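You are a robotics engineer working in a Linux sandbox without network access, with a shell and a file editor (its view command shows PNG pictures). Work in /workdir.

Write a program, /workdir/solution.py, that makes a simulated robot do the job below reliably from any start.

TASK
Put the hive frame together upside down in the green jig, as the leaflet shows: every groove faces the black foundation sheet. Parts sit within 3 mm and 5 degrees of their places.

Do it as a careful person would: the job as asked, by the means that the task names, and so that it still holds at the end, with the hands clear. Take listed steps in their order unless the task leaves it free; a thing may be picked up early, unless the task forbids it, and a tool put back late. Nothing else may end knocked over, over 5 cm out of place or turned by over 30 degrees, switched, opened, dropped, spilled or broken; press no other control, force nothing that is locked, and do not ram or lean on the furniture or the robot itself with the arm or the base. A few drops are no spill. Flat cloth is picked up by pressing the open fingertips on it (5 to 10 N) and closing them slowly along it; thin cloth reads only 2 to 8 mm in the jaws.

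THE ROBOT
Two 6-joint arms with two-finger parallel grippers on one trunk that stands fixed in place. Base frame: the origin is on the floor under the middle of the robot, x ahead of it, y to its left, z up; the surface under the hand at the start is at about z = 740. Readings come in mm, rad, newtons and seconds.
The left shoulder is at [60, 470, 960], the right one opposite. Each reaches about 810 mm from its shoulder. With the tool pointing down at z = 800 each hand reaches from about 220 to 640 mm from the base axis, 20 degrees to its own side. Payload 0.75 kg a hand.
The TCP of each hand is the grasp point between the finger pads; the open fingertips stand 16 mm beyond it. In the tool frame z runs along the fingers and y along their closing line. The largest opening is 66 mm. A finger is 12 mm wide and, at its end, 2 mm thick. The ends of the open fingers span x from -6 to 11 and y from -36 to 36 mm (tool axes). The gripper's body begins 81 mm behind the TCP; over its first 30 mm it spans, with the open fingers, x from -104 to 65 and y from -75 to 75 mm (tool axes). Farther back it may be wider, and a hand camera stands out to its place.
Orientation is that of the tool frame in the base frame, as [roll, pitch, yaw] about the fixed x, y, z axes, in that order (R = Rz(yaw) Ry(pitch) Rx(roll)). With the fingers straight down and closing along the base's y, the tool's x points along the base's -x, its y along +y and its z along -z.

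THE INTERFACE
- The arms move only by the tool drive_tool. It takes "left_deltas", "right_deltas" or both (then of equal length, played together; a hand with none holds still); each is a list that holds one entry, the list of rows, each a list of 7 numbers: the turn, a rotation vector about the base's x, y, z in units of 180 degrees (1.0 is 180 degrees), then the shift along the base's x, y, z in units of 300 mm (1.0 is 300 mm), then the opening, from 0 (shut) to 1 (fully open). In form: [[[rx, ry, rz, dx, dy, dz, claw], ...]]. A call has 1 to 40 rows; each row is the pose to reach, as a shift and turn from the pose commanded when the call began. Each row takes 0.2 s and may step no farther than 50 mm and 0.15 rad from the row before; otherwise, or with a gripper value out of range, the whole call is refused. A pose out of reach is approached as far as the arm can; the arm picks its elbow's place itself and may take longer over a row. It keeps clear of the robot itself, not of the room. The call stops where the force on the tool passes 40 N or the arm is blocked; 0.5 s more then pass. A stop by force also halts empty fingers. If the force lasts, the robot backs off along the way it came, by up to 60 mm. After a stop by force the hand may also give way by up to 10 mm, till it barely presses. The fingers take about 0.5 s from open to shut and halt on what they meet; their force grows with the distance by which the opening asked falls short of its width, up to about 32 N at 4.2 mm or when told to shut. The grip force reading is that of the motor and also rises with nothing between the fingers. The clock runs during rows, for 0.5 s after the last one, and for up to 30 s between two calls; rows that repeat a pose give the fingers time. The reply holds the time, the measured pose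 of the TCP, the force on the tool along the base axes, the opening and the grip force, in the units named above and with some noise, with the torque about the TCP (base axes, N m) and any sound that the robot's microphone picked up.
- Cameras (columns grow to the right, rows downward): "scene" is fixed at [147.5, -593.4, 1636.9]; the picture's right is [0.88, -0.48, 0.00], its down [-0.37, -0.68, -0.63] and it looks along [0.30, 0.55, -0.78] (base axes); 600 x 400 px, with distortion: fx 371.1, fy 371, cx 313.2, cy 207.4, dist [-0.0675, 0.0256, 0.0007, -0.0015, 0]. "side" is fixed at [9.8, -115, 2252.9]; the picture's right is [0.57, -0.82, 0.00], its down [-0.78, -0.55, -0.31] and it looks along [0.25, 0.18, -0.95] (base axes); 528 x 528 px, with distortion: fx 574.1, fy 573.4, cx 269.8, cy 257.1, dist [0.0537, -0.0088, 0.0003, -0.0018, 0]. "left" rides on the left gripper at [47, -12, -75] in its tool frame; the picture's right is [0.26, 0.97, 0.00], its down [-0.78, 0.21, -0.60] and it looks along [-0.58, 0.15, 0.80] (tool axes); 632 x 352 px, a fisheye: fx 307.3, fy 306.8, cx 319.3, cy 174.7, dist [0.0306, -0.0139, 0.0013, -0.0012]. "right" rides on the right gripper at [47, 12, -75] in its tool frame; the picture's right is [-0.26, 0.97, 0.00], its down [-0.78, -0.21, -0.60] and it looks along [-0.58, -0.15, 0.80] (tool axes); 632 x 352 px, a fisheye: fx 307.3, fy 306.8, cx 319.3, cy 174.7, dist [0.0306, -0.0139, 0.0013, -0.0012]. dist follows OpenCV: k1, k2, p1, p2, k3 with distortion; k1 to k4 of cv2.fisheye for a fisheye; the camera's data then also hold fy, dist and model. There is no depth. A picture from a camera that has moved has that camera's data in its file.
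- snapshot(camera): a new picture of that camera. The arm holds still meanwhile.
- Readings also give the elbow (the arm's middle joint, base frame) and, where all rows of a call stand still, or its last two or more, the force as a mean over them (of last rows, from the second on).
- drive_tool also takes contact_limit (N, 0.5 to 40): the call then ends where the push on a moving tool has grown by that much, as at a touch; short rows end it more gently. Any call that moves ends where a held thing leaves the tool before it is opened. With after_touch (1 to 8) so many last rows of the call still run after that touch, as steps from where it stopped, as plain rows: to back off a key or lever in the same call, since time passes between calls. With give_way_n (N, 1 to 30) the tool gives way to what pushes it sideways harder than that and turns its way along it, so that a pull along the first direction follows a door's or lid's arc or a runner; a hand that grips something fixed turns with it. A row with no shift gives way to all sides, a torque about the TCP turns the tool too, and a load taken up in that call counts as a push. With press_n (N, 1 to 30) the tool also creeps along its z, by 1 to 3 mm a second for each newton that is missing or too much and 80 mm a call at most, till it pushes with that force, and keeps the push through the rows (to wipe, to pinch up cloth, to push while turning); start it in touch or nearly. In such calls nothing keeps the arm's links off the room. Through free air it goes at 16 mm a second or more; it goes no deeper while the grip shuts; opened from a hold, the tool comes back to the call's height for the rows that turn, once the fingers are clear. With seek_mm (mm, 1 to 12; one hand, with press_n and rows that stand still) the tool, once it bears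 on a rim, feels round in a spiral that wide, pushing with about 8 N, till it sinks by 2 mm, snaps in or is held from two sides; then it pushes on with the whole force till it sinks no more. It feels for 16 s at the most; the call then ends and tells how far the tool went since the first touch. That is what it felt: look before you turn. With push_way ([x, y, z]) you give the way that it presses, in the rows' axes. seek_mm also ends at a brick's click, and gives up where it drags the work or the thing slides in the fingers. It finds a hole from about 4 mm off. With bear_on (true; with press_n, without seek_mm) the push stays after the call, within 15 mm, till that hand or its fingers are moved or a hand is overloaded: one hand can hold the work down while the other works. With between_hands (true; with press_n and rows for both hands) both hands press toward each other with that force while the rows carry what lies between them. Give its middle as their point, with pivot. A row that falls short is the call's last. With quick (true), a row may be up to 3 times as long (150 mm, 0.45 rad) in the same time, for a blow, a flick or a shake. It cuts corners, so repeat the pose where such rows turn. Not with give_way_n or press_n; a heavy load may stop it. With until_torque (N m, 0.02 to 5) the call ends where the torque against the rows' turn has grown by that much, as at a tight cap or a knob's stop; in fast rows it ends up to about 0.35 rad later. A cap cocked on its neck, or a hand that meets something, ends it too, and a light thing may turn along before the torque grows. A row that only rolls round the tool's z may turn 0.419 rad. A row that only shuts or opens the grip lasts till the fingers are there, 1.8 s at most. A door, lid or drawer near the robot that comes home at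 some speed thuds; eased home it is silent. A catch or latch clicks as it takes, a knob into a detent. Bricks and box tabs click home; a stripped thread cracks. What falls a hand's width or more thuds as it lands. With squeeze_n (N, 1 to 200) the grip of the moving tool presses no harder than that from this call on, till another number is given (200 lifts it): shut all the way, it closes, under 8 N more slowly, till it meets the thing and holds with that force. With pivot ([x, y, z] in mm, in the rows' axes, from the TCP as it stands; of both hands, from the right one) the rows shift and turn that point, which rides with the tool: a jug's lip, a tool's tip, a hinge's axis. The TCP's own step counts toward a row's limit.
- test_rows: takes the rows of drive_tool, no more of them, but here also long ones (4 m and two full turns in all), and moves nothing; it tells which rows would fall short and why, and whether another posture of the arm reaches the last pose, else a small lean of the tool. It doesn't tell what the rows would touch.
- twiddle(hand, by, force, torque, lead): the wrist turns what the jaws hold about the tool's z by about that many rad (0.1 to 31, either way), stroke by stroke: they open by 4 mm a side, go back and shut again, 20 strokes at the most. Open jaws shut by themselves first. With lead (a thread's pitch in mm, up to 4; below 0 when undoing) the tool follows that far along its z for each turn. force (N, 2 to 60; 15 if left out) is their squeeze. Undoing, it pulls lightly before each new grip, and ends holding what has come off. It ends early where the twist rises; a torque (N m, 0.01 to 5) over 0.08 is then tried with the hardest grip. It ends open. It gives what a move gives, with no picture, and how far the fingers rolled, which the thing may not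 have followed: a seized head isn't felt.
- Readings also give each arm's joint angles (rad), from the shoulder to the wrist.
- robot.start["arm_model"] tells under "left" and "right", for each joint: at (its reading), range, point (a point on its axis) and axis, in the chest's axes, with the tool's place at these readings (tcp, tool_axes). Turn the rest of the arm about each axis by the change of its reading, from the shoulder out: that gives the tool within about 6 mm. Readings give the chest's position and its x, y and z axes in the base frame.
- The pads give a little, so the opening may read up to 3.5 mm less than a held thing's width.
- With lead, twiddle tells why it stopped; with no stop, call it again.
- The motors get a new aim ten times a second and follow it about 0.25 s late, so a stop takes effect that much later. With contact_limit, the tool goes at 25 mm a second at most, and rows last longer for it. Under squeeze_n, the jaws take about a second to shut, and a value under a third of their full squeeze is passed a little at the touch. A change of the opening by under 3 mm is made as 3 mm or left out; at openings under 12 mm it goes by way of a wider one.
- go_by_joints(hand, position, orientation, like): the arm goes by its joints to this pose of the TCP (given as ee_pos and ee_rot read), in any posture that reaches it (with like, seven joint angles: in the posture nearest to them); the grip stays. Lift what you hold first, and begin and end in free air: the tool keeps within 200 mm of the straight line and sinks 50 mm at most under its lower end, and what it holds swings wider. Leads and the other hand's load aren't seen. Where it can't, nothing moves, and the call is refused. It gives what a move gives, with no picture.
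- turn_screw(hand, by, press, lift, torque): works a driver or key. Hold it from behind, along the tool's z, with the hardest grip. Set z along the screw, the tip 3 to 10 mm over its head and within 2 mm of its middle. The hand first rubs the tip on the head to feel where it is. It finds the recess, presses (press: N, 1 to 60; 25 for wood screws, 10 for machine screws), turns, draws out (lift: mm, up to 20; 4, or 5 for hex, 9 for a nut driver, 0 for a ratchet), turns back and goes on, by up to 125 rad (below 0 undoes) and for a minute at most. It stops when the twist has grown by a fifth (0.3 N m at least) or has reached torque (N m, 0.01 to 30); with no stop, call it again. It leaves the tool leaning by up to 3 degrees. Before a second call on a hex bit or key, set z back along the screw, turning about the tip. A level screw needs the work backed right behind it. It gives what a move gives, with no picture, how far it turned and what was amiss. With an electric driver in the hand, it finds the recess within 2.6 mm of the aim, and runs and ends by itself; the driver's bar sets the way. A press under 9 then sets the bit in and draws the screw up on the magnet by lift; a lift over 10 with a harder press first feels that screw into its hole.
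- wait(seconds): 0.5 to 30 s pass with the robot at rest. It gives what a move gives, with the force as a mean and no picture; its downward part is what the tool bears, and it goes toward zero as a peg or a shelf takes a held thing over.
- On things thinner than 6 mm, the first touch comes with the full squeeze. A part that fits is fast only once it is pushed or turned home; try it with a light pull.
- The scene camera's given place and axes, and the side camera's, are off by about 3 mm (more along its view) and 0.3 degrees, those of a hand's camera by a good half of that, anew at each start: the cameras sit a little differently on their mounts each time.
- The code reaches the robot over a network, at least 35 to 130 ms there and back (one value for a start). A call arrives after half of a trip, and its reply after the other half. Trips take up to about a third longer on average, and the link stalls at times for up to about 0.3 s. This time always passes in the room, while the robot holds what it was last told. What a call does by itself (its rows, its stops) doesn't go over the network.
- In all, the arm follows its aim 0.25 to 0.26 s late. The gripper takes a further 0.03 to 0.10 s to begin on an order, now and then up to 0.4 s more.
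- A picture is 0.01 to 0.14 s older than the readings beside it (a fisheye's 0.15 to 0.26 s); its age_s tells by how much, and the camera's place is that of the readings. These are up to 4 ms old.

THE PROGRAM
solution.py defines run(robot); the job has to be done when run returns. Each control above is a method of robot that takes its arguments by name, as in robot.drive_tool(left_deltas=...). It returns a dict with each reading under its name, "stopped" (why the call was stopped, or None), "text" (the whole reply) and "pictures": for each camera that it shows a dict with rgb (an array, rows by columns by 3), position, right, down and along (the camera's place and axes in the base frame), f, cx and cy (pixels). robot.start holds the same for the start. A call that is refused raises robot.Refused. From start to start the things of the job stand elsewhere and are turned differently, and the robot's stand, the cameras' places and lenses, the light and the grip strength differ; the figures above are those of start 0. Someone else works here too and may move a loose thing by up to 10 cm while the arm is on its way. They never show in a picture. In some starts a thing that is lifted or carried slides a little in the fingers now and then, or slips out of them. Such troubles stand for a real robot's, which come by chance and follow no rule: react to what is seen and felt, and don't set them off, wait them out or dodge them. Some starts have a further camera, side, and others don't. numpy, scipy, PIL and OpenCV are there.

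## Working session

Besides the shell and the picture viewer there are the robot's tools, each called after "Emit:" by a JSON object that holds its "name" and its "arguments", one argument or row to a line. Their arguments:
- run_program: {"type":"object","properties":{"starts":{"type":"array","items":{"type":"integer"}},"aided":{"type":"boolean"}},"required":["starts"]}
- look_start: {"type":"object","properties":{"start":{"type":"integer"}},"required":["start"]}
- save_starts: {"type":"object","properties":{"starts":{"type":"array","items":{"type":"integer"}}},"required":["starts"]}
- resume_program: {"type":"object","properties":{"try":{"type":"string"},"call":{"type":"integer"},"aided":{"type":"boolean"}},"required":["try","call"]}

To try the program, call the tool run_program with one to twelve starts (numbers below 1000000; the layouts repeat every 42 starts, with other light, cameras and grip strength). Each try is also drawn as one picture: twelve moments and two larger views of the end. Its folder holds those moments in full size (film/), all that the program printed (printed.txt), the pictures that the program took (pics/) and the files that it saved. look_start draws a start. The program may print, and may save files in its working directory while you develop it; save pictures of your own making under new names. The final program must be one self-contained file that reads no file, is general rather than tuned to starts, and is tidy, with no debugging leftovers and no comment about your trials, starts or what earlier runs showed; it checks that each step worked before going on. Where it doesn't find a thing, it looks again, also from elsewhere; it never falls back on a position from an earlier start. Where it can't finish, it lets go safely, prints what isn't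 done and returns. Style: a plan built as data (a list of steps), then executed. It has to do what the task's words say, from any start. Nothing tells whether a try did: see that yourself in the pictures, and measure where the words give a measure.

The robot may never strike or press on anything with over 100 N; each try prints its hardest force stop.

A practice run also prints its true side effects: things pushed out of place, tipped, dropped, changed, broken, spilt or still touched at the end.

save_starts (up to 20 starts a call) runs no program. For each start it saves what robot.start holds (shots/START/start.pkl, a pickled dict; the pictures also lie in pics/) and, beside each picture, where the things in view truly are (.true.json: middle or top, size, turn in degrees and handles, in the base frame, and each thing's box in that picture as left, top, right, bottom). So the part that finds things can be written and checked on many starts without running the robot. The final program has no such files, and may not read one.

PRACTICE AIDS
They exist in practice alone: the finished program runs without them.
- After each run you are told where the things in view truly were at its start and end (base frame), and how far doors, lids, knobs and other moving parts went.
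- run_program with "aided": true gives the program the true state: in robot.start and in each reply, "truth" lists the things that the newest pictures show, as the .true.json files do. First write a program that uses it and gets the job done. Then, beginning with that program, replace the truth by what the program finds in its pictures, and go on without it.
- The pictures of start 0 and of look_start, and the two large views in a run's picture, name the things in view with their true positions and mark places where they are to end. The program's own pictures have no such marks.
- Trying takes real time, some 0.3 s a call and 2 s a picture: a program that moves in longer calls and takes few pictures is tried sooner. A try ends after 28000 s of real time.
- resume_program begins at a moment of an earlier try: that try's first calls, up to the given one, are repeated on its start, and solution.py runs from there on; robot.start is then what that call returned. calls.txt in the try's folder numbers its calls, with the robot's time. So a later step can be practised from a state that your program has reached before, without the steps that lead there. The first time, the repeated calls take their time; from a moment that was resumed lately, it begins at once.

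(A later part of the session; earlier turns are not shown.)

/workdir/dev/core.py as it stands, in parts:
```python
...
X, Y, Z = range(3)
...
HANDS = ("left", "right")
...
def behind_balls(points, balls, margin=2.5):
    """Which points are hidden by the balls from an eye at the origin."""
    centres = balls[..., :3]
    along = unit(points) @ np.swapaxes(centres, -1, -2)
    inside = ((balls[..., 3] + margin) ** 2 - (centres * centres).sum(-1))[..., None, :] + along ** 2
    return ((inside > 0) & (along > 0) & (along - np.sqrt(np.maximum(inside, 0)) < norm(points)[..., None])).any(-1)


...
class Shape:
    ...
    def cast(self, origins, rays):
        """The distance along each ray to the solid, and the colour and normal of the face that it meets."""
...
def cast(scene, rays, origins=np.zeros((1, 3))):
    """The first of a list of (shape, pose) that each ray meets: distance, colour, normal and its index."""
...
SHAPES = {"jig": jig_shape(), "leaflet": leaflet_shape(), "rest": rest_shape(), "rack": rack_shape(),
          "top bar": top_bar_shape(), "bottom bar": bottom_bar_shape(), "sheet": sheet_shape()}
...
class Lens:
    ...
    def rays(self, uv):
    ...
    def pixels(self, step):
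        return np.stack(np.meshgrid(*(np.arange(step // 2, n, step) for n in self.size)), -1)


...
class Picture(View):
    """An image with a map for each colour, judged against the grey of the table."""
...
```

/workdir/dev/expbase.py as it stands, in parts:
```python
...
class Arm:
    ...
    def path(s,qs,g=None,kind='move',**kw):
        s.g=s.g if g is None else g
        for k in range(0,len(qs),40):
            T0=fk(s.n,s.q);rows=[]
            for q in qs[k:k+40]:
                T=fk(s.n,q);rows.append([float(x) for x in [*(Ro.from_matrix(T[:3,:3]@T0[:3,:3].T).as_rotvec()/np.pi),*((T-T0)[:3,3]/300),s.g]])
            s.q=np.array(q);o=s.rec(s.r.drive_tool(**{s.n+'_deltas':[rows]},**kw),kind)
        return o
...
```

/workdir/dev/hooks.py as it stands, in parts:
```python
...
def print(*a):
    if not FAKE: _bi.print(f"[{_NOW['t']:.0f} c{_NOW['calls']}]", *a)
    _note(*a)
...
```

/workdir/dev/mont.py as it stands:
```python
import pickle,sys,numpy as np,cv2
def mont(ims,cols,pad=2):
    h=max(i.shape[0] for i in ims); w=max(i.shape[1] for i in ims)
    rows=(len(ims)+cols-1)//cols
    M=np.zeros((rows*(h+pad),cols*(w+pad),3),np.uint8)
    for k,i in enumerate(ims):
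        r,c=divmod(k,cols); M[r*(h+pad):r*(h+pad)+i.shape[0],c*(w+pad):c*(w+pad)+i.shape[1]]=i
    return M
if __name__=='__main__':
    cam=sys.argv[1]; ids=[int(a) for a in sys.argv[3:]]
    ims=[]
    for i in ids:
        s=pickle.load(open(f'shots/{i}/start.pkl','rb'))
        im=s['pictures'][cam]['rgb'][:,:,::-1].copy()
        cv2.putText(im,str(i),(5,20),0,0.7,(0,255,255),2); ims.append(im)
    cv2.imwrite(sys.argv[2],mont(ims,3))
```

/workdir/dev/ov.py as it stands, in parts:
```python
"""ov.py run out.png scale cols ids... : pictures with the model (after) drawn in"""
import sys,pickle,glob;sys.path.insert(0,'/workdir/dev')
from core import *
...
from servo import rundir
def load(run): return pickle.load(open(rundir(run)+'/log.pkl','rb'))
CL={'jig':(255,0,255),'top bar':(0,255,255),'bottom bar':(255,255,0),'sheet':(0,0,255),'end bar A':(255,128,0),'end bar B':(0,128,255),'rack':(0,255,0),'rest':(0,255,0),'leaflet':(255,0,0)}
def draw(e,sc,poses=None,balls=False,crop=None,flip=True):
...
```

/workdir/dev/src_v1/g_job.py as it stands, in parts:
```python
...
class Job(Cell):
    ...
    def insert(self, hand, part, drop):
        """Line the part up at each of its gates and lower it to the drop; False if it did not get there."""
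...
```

View /workdir/view/a.png

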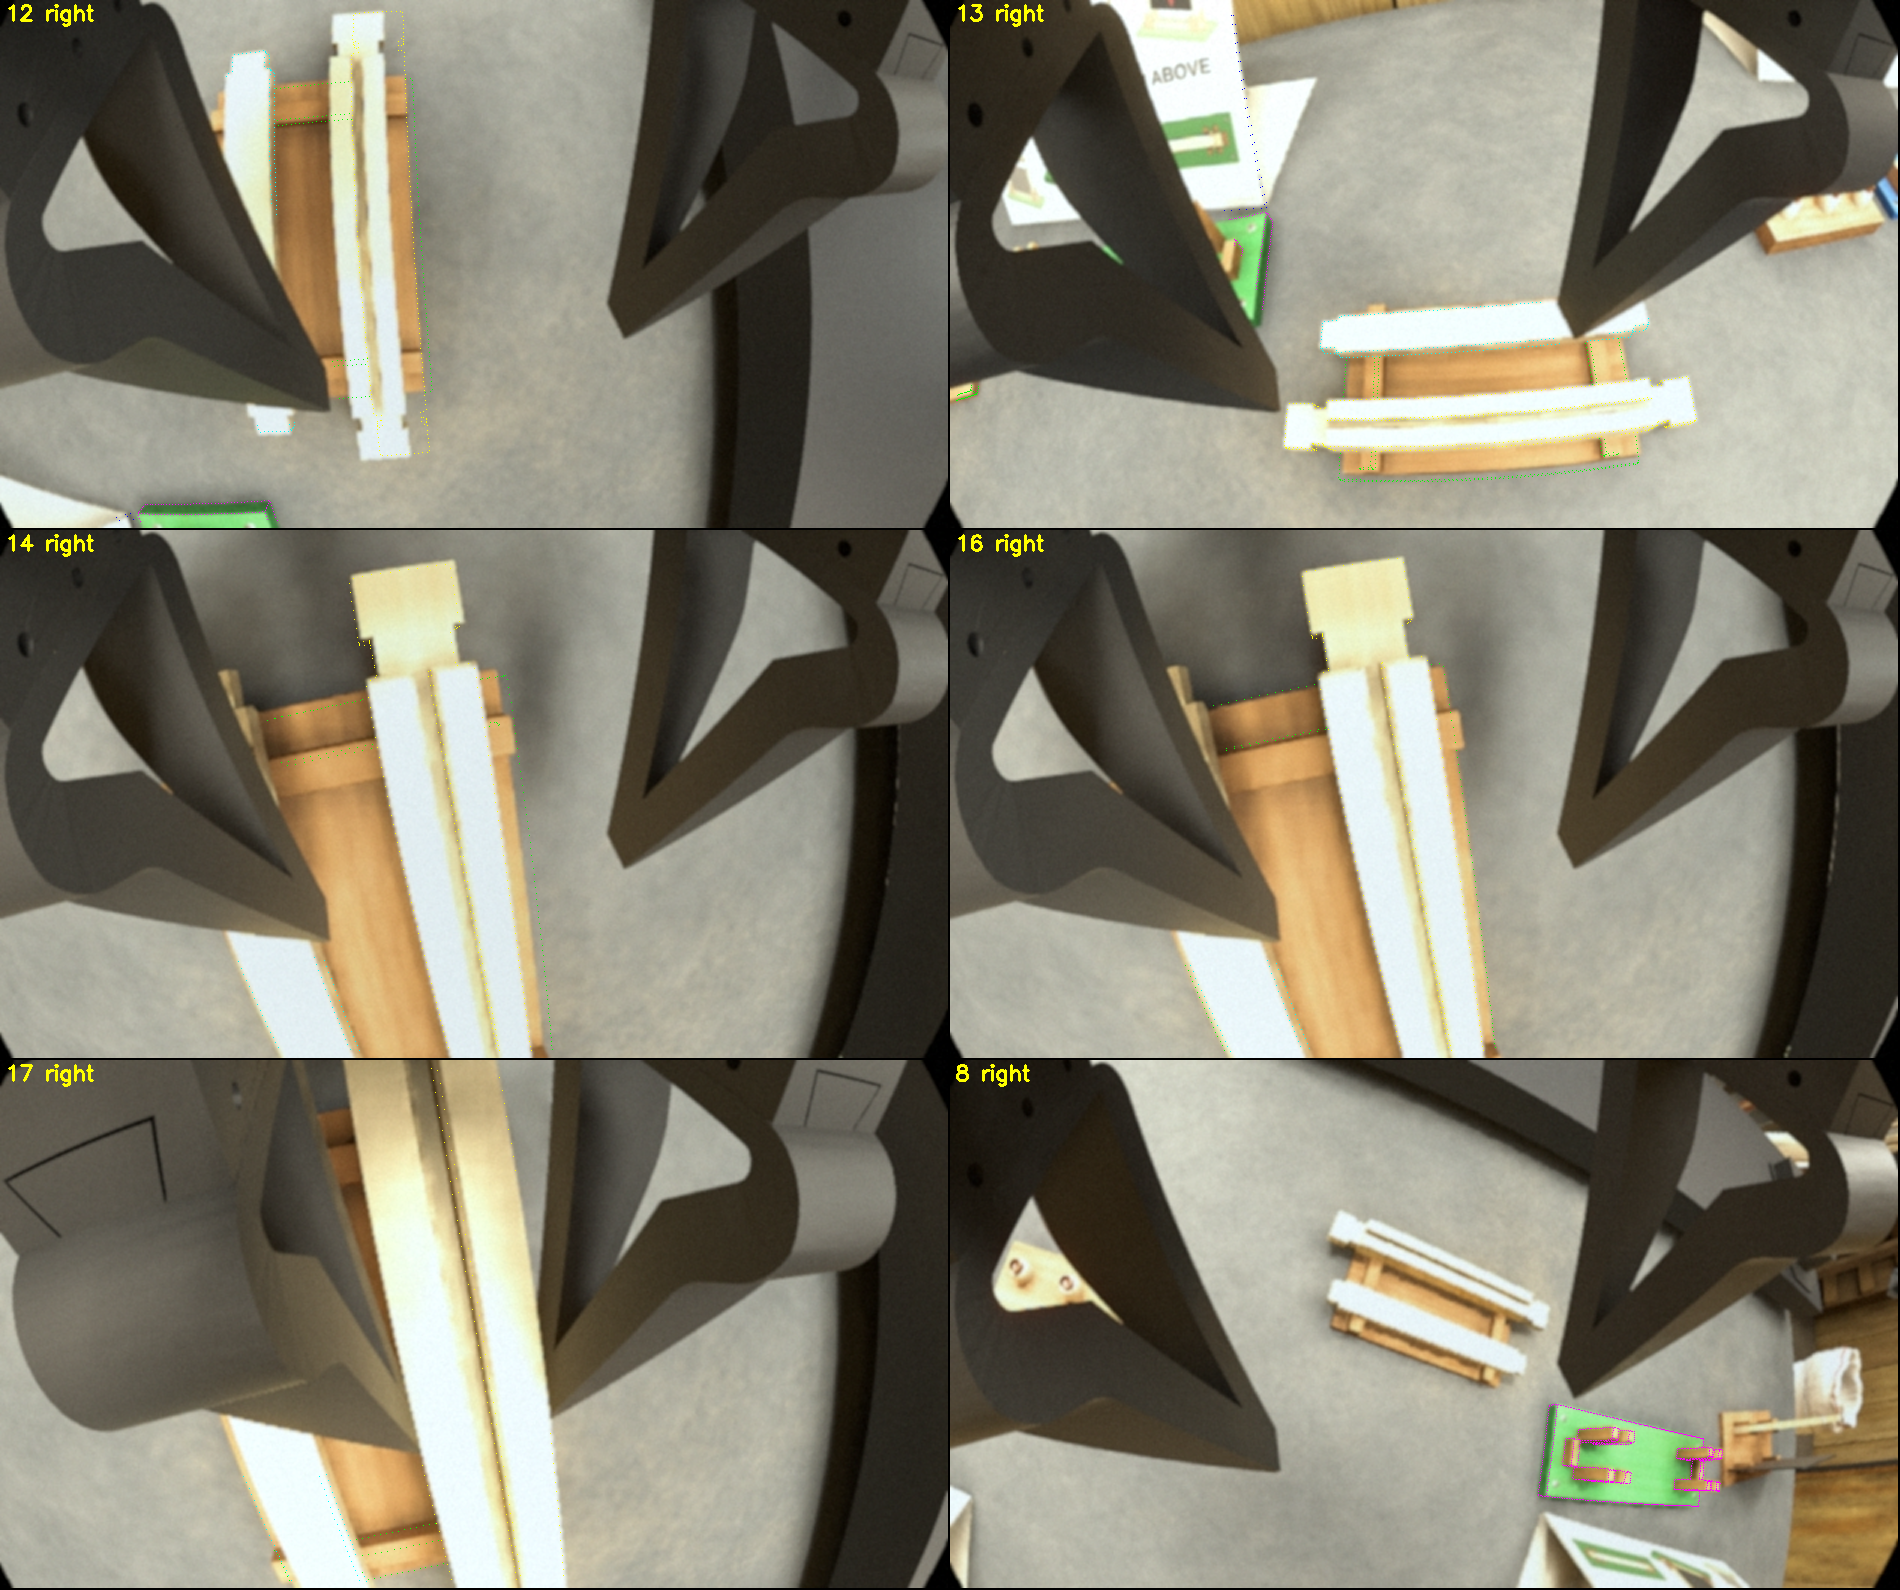

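```bash
cd /workdir; cat > dev/cs2.py <<'EOF'
import sys,time,os;sys.path.insert(0,'/workdir/dev')
from ov import *
out={}
dirs=sorted(glob.glob('/workdir/runs/02[0-9]_*'))[int(sys.argv[1])::2]
for d in dirs:
    try: L=pickle.load(open(d+'/log.pkl','rb'))
    except Exception: continue
    for i,e in enumerate(L[:70]):
        if e['cam'] not in HANDS or 'after' not in e: continue
        good=[n for n,r,fs in e['fits'] if r and any(f and f[0][5]>0.75 and f[0][4]>60 for f in fs)]
        if not good: continue
        p=Picture(e['data'],e['eye'],e['balls'],e['grey']);uv=p.lens.pixels(3);rays=p.lens.rays(uv.reshape(-1,2))
        names=list(e['after']);dep,col,nor,idx=cast([(SHAPES[n],e['after'][n]) for n in names],rays)
        ok=~behind_balls(rays*np.minimum(dep,2000)[:,None],p.balls,6)
        rgb=p.smooth[uv[...,1],uv[...,0]].reshape(-1,3);cm=p.colours[uv[...,1],uv[...,0]].reshape(-1,5)
        for n in set(good)|({'rest'} if 'bottom bar' in good and 'rest' in names and not e['held'] and i<20 else set()):
            for c in set(SHAPES[n].colours):
                m=cv2.erode(((idx==names.index(n))&(col==c)&ok).reshape(uv.shape[:2]).astype(np.uint8),np.ones((3,3))).ravel()>0
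                if m.sum()>20:
                    k=np.random.default_rng(0).choice(np.flatnonzero(m),60)
                    out.setdefault((os.path.basename(d),e['cam']),[]).append((i,n,c,rgb[k],cm[k],p.grey))
    print(d,flush=True)
pickle.dump(out,open(f'/tmp/cs{sys.argv[1]}.pkl','wb'))
EOF
export OMP_NUM_THREADS=1; (python dev/cs2.py 0 >/dev/null &) ; time python dev/cs2.py 1 | wc -l; sleep 15; ls -la /tmp/cs?.pkl
```

```text
21
-rw-r--r-- 1 agent agent 6245680 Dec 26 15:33 /tmp/cs0.pkl
-rw-r--r-- 1 agent agent 6117255 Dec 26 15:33 /tmp/cs1.pkl
real	1m30.111s
user	1m19.956s
sys	0m9.065s
```

```bash
cd /workdir; cat > dev/cs3.py <<'EOF'
import pickle,numpy as np
D={**pickle.load(open('/tmp/cs0.pkl','rb')),**pickle.load(open('/tmp/cs1.pkl','rb'))}
rows=[]
for key,v in sorted(D.items()):
    def get(f):
        s=[x for x in v if f(x)]
        if not s: return None
        rgb=np.vstack([x[3] for x in s]);l=np.log(rgb+6);g=np.vstack([np.tile(x[5],(60,1)) for x in s])
        t=np.stack([l[:,0]-l[:,1],l[:,1]-l[:,2],l[:,1]],1)-g
        return rgb,t,np.vstack([x[4] for x in s])
    G,B,P,S=get(lambda x:x[2]==0),get(lambda x:x[2]==1 and x[1]!='jig'),get(lambda x:x[2]==2),get(lambda x:x[2]==3)
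    J=get(lambda x:x[2]==1 and x[1]=='jig')
    if None in (G,B,P,J): continue
    grey=np.median([x[5] for x in v],0);m=lambda X:np.median(X[1],0)
    f=lambda t:t[:,0]-0.4*t[:,1]
    u=P[0].max(1)<225
    rows.append((B[2][:,1].mean(),f"{key[0]:12s}{key[1][0]} grey {grey.round(2)} green {m(G).round(2)} brown {m(B).round(2)} k={np.median(f(B[1])):.2f} jigk={np.median(f(J[1])):.2f} palek={np.median(f(P[1][u])) if u.any() else 0:.2f} max {np.percentile(P[0],95,0).round()} rec B{B[2][:,1].mean():.2f} J{J[2][:,1].mean():.2f} P{P[2][:,2].mean():.2f}"+(f" S{S[2][:,3].mean():.2f}" if S else '')))
for _,r in sorted(rows): print(r)
EOF
python dev/cs3.py
```

```text
020_start18 r grey [0.02 0.05 4.96] green [-0.54  0.53  0.23] brown [ 0.28  0.39 -0.06] k=0.12 jigk=0.13 palek=0.01 max [249. 255. 248.] rec B0.74 J0.80 P0.89
023_start50 r grey [0.   0.09 4.76] green [-0.52  0.54  0.23] brown [ 0.27  0.39 -0.09] k=0.12 jigk=0.13 palek=0.00 max [247. 254. 254.] rec B0.75 J0.77 P0.89
021_start22 r grey [0.08 0.05 4.8 ] green [-0.53  0.53  0.21] brown [ 0.28  0.39 -0.09] k=0.12 jigk=0.13 palek=0.00 max [254. 252. 249.] rec B0.79 J0.81 P0.92
020_start18 l grey [0.05 0.06 4.9 ] green [-0.52  0.51  0.21] brown [ 0.29  0.4  -0.02] k=0.13 jigk=0.13 palek=0.00 max [254. 248. 228.] rec B0.80 J0.77 P0.91 S0.80
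021_start26 r grey [-0.    0.03  4.9 ] green [-0.53  0.52  0.22] brown [ 0.3   0.4  -0.14] k=0.14 jigk=0.14 palek=0.01 max [255. 255. 249.] rec B0.81 J0.83 P0.95
020_start9  r grey [0.1  0.08 4.7 ] green [-0.53  0.53  0.15] brown [0.28 0.4  0.02] k=0.12 jigk=0.13 palek=0.00 max [254. 241. 225.] rec B0.82 J0.80 P0.96 S0.86
023_start57 l grey [0.17 0.16 4.89] green [-0.51  0.51  0.21] brown [ 0.3   0.42 -0.01] k=0.13 jigk=0.13 palek=0.02 max [255. 249. 215.] rec B0.82 J0.77 P0.94 S0.84
022_start25 r grey [0.02 0.01 4.8 ] green [-0.54  0.53  0.22] brown [0.29 0.41 0.  ] k=0.13 jigk=0.13 palek=0.02 max [245. 246. 241.] rec B0.84 J0.79 P0.89
020_start11 l grey [0.04 0.07 5.01] green [-0.51  0.5   0.3 ] brown [0.29 0.41 0.06] k=0.12 jigk=0.13 palek=0.03 max [254. 250. 238.] rec B0.84 J0.78 P0.92 S0.93
022_start21 r grey [0.03 0.03 5.05] green [-0.52  0.51  0.18] brown [ 0.28  0.39 -0.12] k=0.12 jigk=0.13 palek=0.02 max [255. 255. 254.] rec B0.84 J0.75 P0.94
021_start22 l grey [0.07 0.05 5.05] green [-0.53  0.52  0.14] brown [0.25 0.38 0.21] k=0.10 jigk=0.12 palek=0.02 max [255. 255. 252.] rec B0.84 J0.74 P0.86 S0.87
020_start13 r grey [-0.05 -0.01  4.94] green [-0.51  0.51  0.21] brown [ 0.29  0.4  -0.06] k=0.13 jigk=0.13 palek=0.01 max [253. 255. 255.] rec B0.84 J0.77 P0.94
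023_start57 r grey [0.05 0.1  4.92] green [-0.53  0.53  0.22] brown [ 0.29  0.41 -0.13] k=0.12 jigk=0.13 palek=0.01 max [255. 254. 253.] rec B0.85 J0.77 P0.94
020_start9  l grey [0.07 0.06 4.77] green [-0.54  0.53  0.17] brown [0.29 0.39 0.05] k=0.13 jigk=0.14 palek=0.01 max [255. 254. 216.] rec B0.85 J0.81 P0.93 S0.72
020_start11 r grey [0.04 0.05 4.96] green [-0.53  0.52  0.22] brown [ 0.3   0.4  -0.07] k=0.14 jigk=0.13 palek=0.02 max [255. 255. 248.] rec B0.85 J0.81 P0.93
022_start42 r grey [0.   0.04 4.86] green [-0.54  0.54  0.2 ] brown [ 0.28  0.39 -0.14] k=0.13 jigk=0.14 palek=0.02 max [255. 254. 254.] rec B0.85 J0.86 P0.96
022_start44 l grey [0.01 0.05 4.8 ] green [-0.55  0.53  0.26] brown [ 0.3  0.4 -0. ] k=0.14 jigk=0.14 palek=0.01 max [245. 253. 228.] rec B0.85 J0.82 P0.89 S0.88
023_start48 l grey [0.11 0.13 4.75] green [-0.54  0.54  0.2 ] brown [0.3  0.41 0.02] k=0.14 jigk=0.14 palek=0.02 max [252. 233. 193.] rec B0.86 J0.81 P0.93 S0.80
020_start10 r grey [0.05 0.01 4.93] green [-0.54  0.53  0.19] brown [ 0.29  0.38 -0.12] k=0.14 jigk=0.14 palek=0.02 max [255. 254. 243.] rec B0.86 J0.83 P0.94
022_start17 r grey [0.09 0.1  4.91] green [-0.53  0.53  0.24] brown [ 0.29  0.4  -0.04] k=0.12 jigk=0.13 palek=0.02 max [255. 255. 254.] rec B0.86 J0.78 P0.96
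023_start48 r grey [0.05 0.1  4.89] green [-0.55  0.53  0.18] brown [ 0.29  0.41 -0.05] k=0.13 jigk=0.13 palek=0.01 max [255. 255. 251.] rec B0.86 J0.77 P0.95
022_start24 r grey [0.02 0.04 4.81] green [-0.56  0.54  0.26] brown [0.29 0.41 0.04] k=0.13 jigk=0.14 palek=0.02 max [255. 255. 252.] rec B0.86 J0.86 P0.96
021_start17 r grey [0.1  0.1  4.89] green [-0.54  0.54  0.24] brown [ 0.29  0.4  -0.05] k=0.13 jigk=0.12 palek=0.01 max [255. 255. 252.] rec B0.87 J0.73 P0.91
021_start42 r grey [0.   0.04 4.8 ] green [-0.52  0.53  0.24] brown [ 0.29  0.39 -0.2 ] k=0.13 jigk=0.14 palek=0.02 max [253. 250. 241.] rec B0.87 J0.85 P0.94
023_start53 l grey [0.05 0.1  4.86] green [-0.53  0.51  0.24] brown [ 0.3   0.41 -0.03] k=0.14 jigk=0.13 palek=0.01 max [255. 241. 215.] rec B0.87 J0.81 P0.92 S0.80
021_start17 l grey [0.02 0.05 4.88] green [-0.53  0.52  0.21] brown [0.3  0.4  0.02] k=0.14 jigk=0.13 palek=0.02 max [254. 254. 237.] rec B0.87 J0.80 P0.92 S0.81
020_start13 l grey [0.05 0.05 4.94] green [-0.53  0.52  0.25] brown [0.3  0.41 0.03] k=0.14 jigk=0.13 palek=0.01 max [255. 255. 253.] rec B0.87 J0.77 P0.94 S0.85
023_start46 l grey [0.11 0.09 4.92] green [-0.54  0.54  0.24] brown [0.29 0.4  0.07] k=0.13 jigk=0.13 palek=0.04 max [255. 254. 237.] rec B0.87 J0.76 P0.88 S0.80
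021_start24 r grey [0.01 0.04 4.91] green [-0.57  0.55  0.23] brown [ 0.29  0.39 -0.03] k=0.13 jigk=0.14 palek=0.02 max [255. 255. 247.] rec B0.87 J0.86 P0.96
023_start50 l grey [0.03 0.09 4.94] green [-0.52  0.51  0.2 ] brown [ 0.3   0.42 -0.05] k=0.14 jigk=0.14 palek=0.02 max [255. 255. 233.] rec B0.87 J0.81 P0.92 S0.93
020_start6  r grey [0.1  0.03 4.87] green [-0.54  0.53  0.22] brown [ 0.29  0.39 -0.06] k=0.13 jigk=0.13 palek=0.02 max [255. 246. 236.] rec B0.87 J0.81 P0.95 S0.99
021_start25 r grey [0.02 0.02 4.79] green [-0.55  0.53  0.23] brown [ 0.29  0.4  -0.06] k=0.13 jigk=0.13 palek=0.01 max [236. 234. 232.] rec B0.88 J0.77 P0.95
022_start27 r grey [0.12 0.11 4.69] green [-0.55  0.54  0.18] brown [ 0.3   0.41 -0.06] k=0.13 jigk=0.13 palek=0.00 max [251. 229. 205.] rec B0.88 J0.77 P0.96
023_start51 r grey [0.02 0.08 4.81] green [-0.53  0.53  0.13] brown [ 0.3   0.41 -0.04] k=0.14 jigk=0.13 palek=0.01 max [245. 248. 228.] rec B0.88 J0.74 P0.95 S0.90
021_start27 r grey [0.11 0.11 4.72] green [-0.56  0.54  0.27] brown [ 0.3   0.42 -0.08] k=0.13 jigk=0.13 palek=0.01 max [255. 239. 218.] rec B0.88 J0.81 P0.95
021_start21 r grey [0.03 0.03 4.92] green [-0.52  0.53  0.16] brown [ 0.29  0.4  -0.18] k=0.13 jigk=0.14 palek=0.02 max [255. 254. 253.] rec B0.88 J0.82 P0.92
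022_start43 r grey [0.09 0.08 5.03] green [-0.53  0.51  0.24] brown [ 0.28  0.38 -0.02] k=0.12 jigk=0.12 palek=0.02 max [255. 255. 254.] rec B0.88 J0.76 P0.94
022_start15 l grey [0.07 0.07 4.83] green [-0.53  0.52  0.26] brown [0.3  0.42 0.24] k=0.13 jigk=0.14 palek=0.02 max [255. 255. 228.] rec B0.88 J0.80 P0.92 S0.91
023_start49 r grey [0.06 0.08 4.66] green [-0.56  0.54  0.2 ] brown [ 0.3   0.41 -0.05] k=0.13 jigk=0.15 palek=0.02 max [255. 245. 207.] rec B0.88 J0.89 P0.96
023_start47 l grey [0.11 0.12 4.74] green [-0.53  0.53  0.25] brown [0.3  0.42 0.07] k=0.14 jigk=0.14 palek=0.01 max [255. 245. 201.] rec B0.88 J0.84 P0.95 S0.80
021_start15 r grey [0.07 0.07 4.87] green [-0.55  0.54  0.24] brown [ 0.3   0.41 -0.18] k=0.14 jigk=0.12 palek=0.03 max [255. 255. 254.] rec B0.88 J0.56 P0.97
022_start25 l grey [0.03 0.03 4.77] green [-0.54  0.54  0.21] brown [0.3  0.42 0.07] k=0.14 jigk=0.14 palek=0.02 max [255. 254. 226.] rec B0.88 J0.82 P0.95 S0.91
020_start8  l grey [0.02 0.03 4.79] green [-0.55  0.53  0.17] brown [0.31 0.41 0.08] k=0.14 jigk=0.14 palek=0.02 max [254. 253. 235.] rec B0.88 J0.82 P0.94 S0.77
022_start24 l grey [-0.01  0.02  4.92] green [-0.54  0.52  0.21] brown [0.31 0.42 0.03] k=0.14 jigk=0.14 palek=0.02 max [255. 255. 254.] rec B0.89 J0.87 P0.91 S0.92
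022_start27 l grey [0.06 0.08 4.82] green [-0.54  0.53  0.15] brown [0.3  0.42 0.02] k=0.14 jigk=0.14 palek=0.02 max [255. 254. 214.] rec B0.89 J0.85 P0.94 S0.90
021_start14 l grey [0.09 0.12 4.88] green [-0.51  0.51  0.24] brown [0.29 0.41 0.14] k=0.13 jigk=0.13 palek=0.01 max [255. 255. 243.] rec B0.89 J0.81 P0.94 S0.90
021_start14 r grey [0.06 0.13 4.79] green [-0.53  0.54  0.26] brown [ 0.3   0.41 -0.08] k=0.14 jigk=0.13 palek=0.01 max [253. 245. 210.] rec B0.89 J0.81 P0.96
022_start17 l grey [0.02 0.05 4.8 ] green [-0.53  0.53  0.22] brown [0.3  0.4  0.07] k=0.14 jigk=0.14 palek=0.02 max [255. 254. 251.] rec B0.89 J0.82 P0.93 S0.74
023_start47 r grey [0.07 0.1  4.97] green [-0.53  0.53  0.18] brown [ 0.3   0.41 -0.15] k=0.13 jigk=0.14 palek=0.01 max [255. 255. 240.] rec B0.89 J0.85 P0.94 S0.95
021_start25 l grey [0.03 0.03 4.73] green [-0.55  0.54  0.29] brown [0.31 0.42 0.09] k=0.14 jigk=0.14 palek=0.02 max [255. 250. 218.] rec B0.90 J0.82 P0.95 S0.86
020_start10 l grey [-0.    0.01  4.84] green [-0.55  0.52  0.28] brown [0.29 0.4  0.12] k=0.13 jigk=0.14 palek=0.02 max [255. 254. 236.] rec B0.90 J0.82 P0.94 S0.76
021_start15 l grey [0.07 0.07 4.86] green [-0.53  0.53  0.19] brown [0.3  0.41 0.02] k=0.13 jigk=0.14 palek=0.02 max [255. 255. 236.] rec B0.90 J0.83 P0.96 S0.94
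023_start54 l grey [0.06 0.04 4.92] green [-0.53  0.52  0.18] brown [0.3  0.41 0.02] k=0.14 jigk=0.13 palek=0.02 max [255. 253. 231.] rec B0.90 J0.79 P0.93 S0.81
020_start23 l grey [0.05 0.06 4.96] green [-0.53  0.52  0.21] brown [ 0.3   0.41 -0.01] k=0.13 jigk=0.14 palek=0.02 max [255. 255. 246.] rec B0.90 J0.83 P0.93 S0.84
023_start55 l grey [-0.01  0.01  4.85] green [-0.55  0.53  0.2 ] brown [ 0.31  0.4  -0.03] k=0.16 jigk=0.14 palek=0.02 max [255. 254. 233.] rec B0.90 J0.82 P0.95 S0.82
023_start49 l grey [-0.01  0.06  4.73] green [-0.54  0.54  0.25] brown [ 0.32  0.42 -0.07] k=0.15 jigk=0.15 palek=0.02 max [228. 233. 193.] rec B0.90 J0.86 P0.94 S0.93
020_start29 r grey [0.02 0.05 5.07] green [-0.52  0.51  0.18] brown [ 0.31  0.41 -0.23] k=0.15 jigk=0.13 palek=0.02 max [255. 255. 252.] rec B0.90 J0.83 P0.93 S0.82
023_start52 l grey [ 0.01 -0.01  4.84] green [-0.53  0.52  0.25] brown [0.3  0.4  0.09] k=0.14 jigk=0.14 palek=0.02 max [255. 254. 234.] rec B0.90 J0.80 P0.94 S0.82
021_start42 l grey [0.04 0.04 4.94] green [-0.51  0.52  0.22] brown [0.29 0.4  0.07] k=0.13 jigk=0.14 palek=0.02 max [255. 255. 254.] rec B0.91 J0.85 P0.93 S0.87
020_start29 l grey [0.09 0.08 4.81] green [-0.55  0.54  0.21] brown [0.31 0.4  0.05] k=0.15 jigk=0.14 palek=0.01 max [255. 254. 224.] rec B0.91 J0.82 P0.95 S0.77
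023_start52 r grey [-0.01  0.01  4.78] green [-0.55  0.54  0.24] brown [ 0.3   0.4  -0.08] k=0.14 jigk=0.14 palek=0.02 max [246. 242. 235.] rec B0.91 J0.83 P0.96
022_start45 r grey [0.05 0.05 4.86] green [-0.52  0.53  0.17] brown [ 0.3   0.41 -0.12] k=0.14 jigk=0.14 palek=0.01 max [255. 242. 209.] rec B0.91 J0.83 P0.94
023_start53 r grey [0.04 0.09 4.86] green [-0.55  0.54  0.18] brown [ 0.3   0.42 -0.04] k=0.14 jigk=0.13 palek=0.01 max [254. 251. 227.] rec B0.91 J0.82 P0.94
023_start51 l grey [0.01 0.06 4.94] green [-0.54  0.53  0.16] brown [0.29 0.41 0.03] k=0.13 jigk=0.14 palek=0.02 max [254. 255. 252.] rec B0.91 J0.85 P0.91 S0.92
022_start42 l grey [0.04 0.04 5.01] green [-0.55  0.52  0.21] brown [0.3  0.4  0.09] k=0.14 jigk=0.13 palek=0.02 max [255. 255. 254.] rec B0.91 J0.83 P0.94 S0.83
020_start30 l grey [0.03 0.03 4.74] green [-0.56  0.54  0.23] brown [0.31 0.41 0.04] k=0.15 jigk=0.14 palek=0.02 max [242. 234. 209.] rec B0.91 J0.86 P0.95 S0.91
021_start27 l grey [0.06 0.08 4.86] green [-0.54  0.52  0.3 ] brown [ 0.31  0.41 -0.07] k=0.14 jigk=0.13 palek=0.01 max [255. 255. 250.] rec B0.91 J0.81 P0.96 S0.96
021_start24 l grey [-0.01  0.02  4.94] green [-0.55  0.52  0.25] brown [ 0.31  0.41 -0.15] k=0.15 jigk=0.14 palek=0.02 max [254. 254. 221.] rec B0.91 J0.82 P0.91 S0.92
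020_start6  l grey [ 0.02 -0.    4.84] green [-0.55  0.53  0.27] brown [ 0.32  0.41 -0.01] k=0.15 jigk=0.14 palek=0.02 max [255. 255. 240.] rec B0.91 J0.85 P0.94 S0.81
021_start26 l grey [0.04 0.06 4.77] green [-0.56  0.53  0.27] brown [ 0.31  0.41 -0.02] k=0.15 jigk=0.14 palek=0.03 max [234. 230. 211.] rec B0.91 J0.82 P0.92 S0.84
023_start56 r grey [0.06 0.08 4.84] green [-0.54  0.54  0.18] brown [ 0.31  0.41 -0.19] k=0.15 jigk=0.14 palek=0.01 max [250. 242. 209.] rec B0.92 J0.86 P0.95
022_start21 l grey [-0.01 -0.01  4.98] green [-0.53  0.52  0.19] brown [ 0.31  0.41 -0.01] k=0.14 jigk=0.14 palek=0.02 max [254. 254. 253.] rec B0.92 J0.81 P0.92 S0.95
023_start56 l grey [0.04 0.07 4.94] green [-0.53  0.53  0.25] brown [0.3  0.41 0.04] k=0.14 jigk=0.15 palek=0.03 max [255. 255. 253.] rec B0.92 J0.85 P0.94 S0.83
020_start30 r grey [0.06 0.03 4.65] green [-0.56  0.54  0.2 ] brown [ 0.32  0.4  -0.18] k=0.15 jigk=0.14 palek=0.02 max [239. 232. 208.] rec B0.92 J0.85 P0.95
021_start21 l grey [-0.01 -0.01  4.9 ] green [-0.52  0.52  0.24] brown [0.31 0.41 0.03] k=0.14 jigk=0.13 palek=0.02 max [254. 255. 254.] rec B0.92 J0.77 P0.94 S0.73
022_start43 l grey [0.05 0.06 5.  ] green [-0.51  0.5   0.22] brown [0.29 0.41 0.2 ] k=0.13 jigk=0.13 palek=0.02 max [255. 255. 241.] rec B0.92 J0.76 P0.93 S0.82
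023_start46 r grey [0.1  0.08 4.75] green [-0.56  0.54  0.24] brown [ 0.31  0.41 -0.11] k=0.15 jigk=0.13 palek=0.00 max [255. 252. 220.] rec B0.93 J0.81 P0.96 S0.84
022_start45 l grey [0.04 0.06 5.01] green [-0.54  0.53  0.17] brown [ 0.28  0.4  -0.01] k=0.13 jigk=0.14 palek=0.02 max [255. 255. 253.] rec B0.93 J0.81 P0.95 S0.85
023_start54 r grey [-0.04 -0.01  4.85] green [-0.54  0.54  0.2 ] brown [ 0.31  0.41 -0.13] k=0.15 jigk=0.14 palek=0.01 max [241. 255. 245.] rec B0.93 J0.81 P0.96 S0.86
022_start15 r grey [0.07 0.07 4.75] green [-0.53  0.53  0.21] brown [ 0.32  0.42 -0.15] k=0.15 jigk=0.13 palek=0.01 max [255. 255. 234.] rec B0.93 J0.76 P0.96
020_start23 r grey [0.07 0.09 4.84] green [-0.52  0.54  0.21] brown [ 0.32  0.4  -0.16] k=0.16 jigk=0.13 palek=0.01 max [255. 253. 201.] rec B0.94 J0.78 P0.96 S0.98
023_start55 r grey [0.   0.01 4.76] green [-0.55  0.54  0.21] brown [ 0.32  0.4  -0.33] k=0.16 jigk=0.14 palek=0.02 max [255. 252. 226.] rec B0.94 J0.88 P0.95
022_start44 r grey [0.08 0.08 4.73] green [-0.53  0.54  0.14] brown [ 0.33  0.41 -0.35] k=0.17 jigk=0.13 palek=-0.01 max [222. 212. 188.] rec B0.95 J0.80 P0.94
```

```bash
cd /workdir; ls; ls dev src; wc -l src/*; cat build.sh
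```

```text
build.sh
dev
pics
runs
shots
solution.py
src
start0
view
dev:
b1.pkl
b1.py
brief.sh
bundle.py
cmp.py
colstat.py
core.py
cs2.py
cs3.py
dropcfg.py
drops.py
dry.py
exp1.py
exp10.py
exp11.py
exp3.py
exp4.py
exp5.py
exp6.py
exp7.py
exp8.py
exp9.py
expbase.py
f1.py
f10.py
f2.py
f3.py
f4.py
f5.py
f6.py
f7.py
f8.py
f9.py
fake.py
ff.py
flip.py
g1.py
g2.py
g3.py
gr.py
hooks.py
j1.py
j2.py
j3.py
j4.py
j5.py
j6.py
jigdist.py
jigs.pkl
jrows.pkl
k1.py
kin.py
lab.py
lab2.py
lab3.py
last_exp_solution.py
lf.py
mask0.pkl
mem.py
mk11.py
mkmask.py
models.py
mont.py
ov.py
p4.py
plot.py
r1.py
r2.py
reach.py
redis.py
refit.py
resid.py
servo.py
showlog.py
slid.py
src_v1
src_v2
src_v3
src_v4
src_v5
st1.py
st2.py
st3.py
st4.py
sub.py
summ.py
t.py
t2.py
vis.py
wh.py

src:
a_geometry.py
b_shapes.py
c_vision.py
d_belief.py
e_plan.py
f_robot.py
g_job.py
   241 src/a_geometry.py
   271 src/b_shapes.py
   428 src/c_vision.py
   111 src/d_belief.py
   230 src/e_plan.py
   388 src/f_robot.py
   494 src/g_job.py
  2163 total
#!/bin/bash
# build.sh [dev files...]: solution.py from src (+ optional dev hooks)
cd /workdir; cat src/[a-g]_*.py > dev/core.py; cat dev/core.py "$@" > solution.py
```

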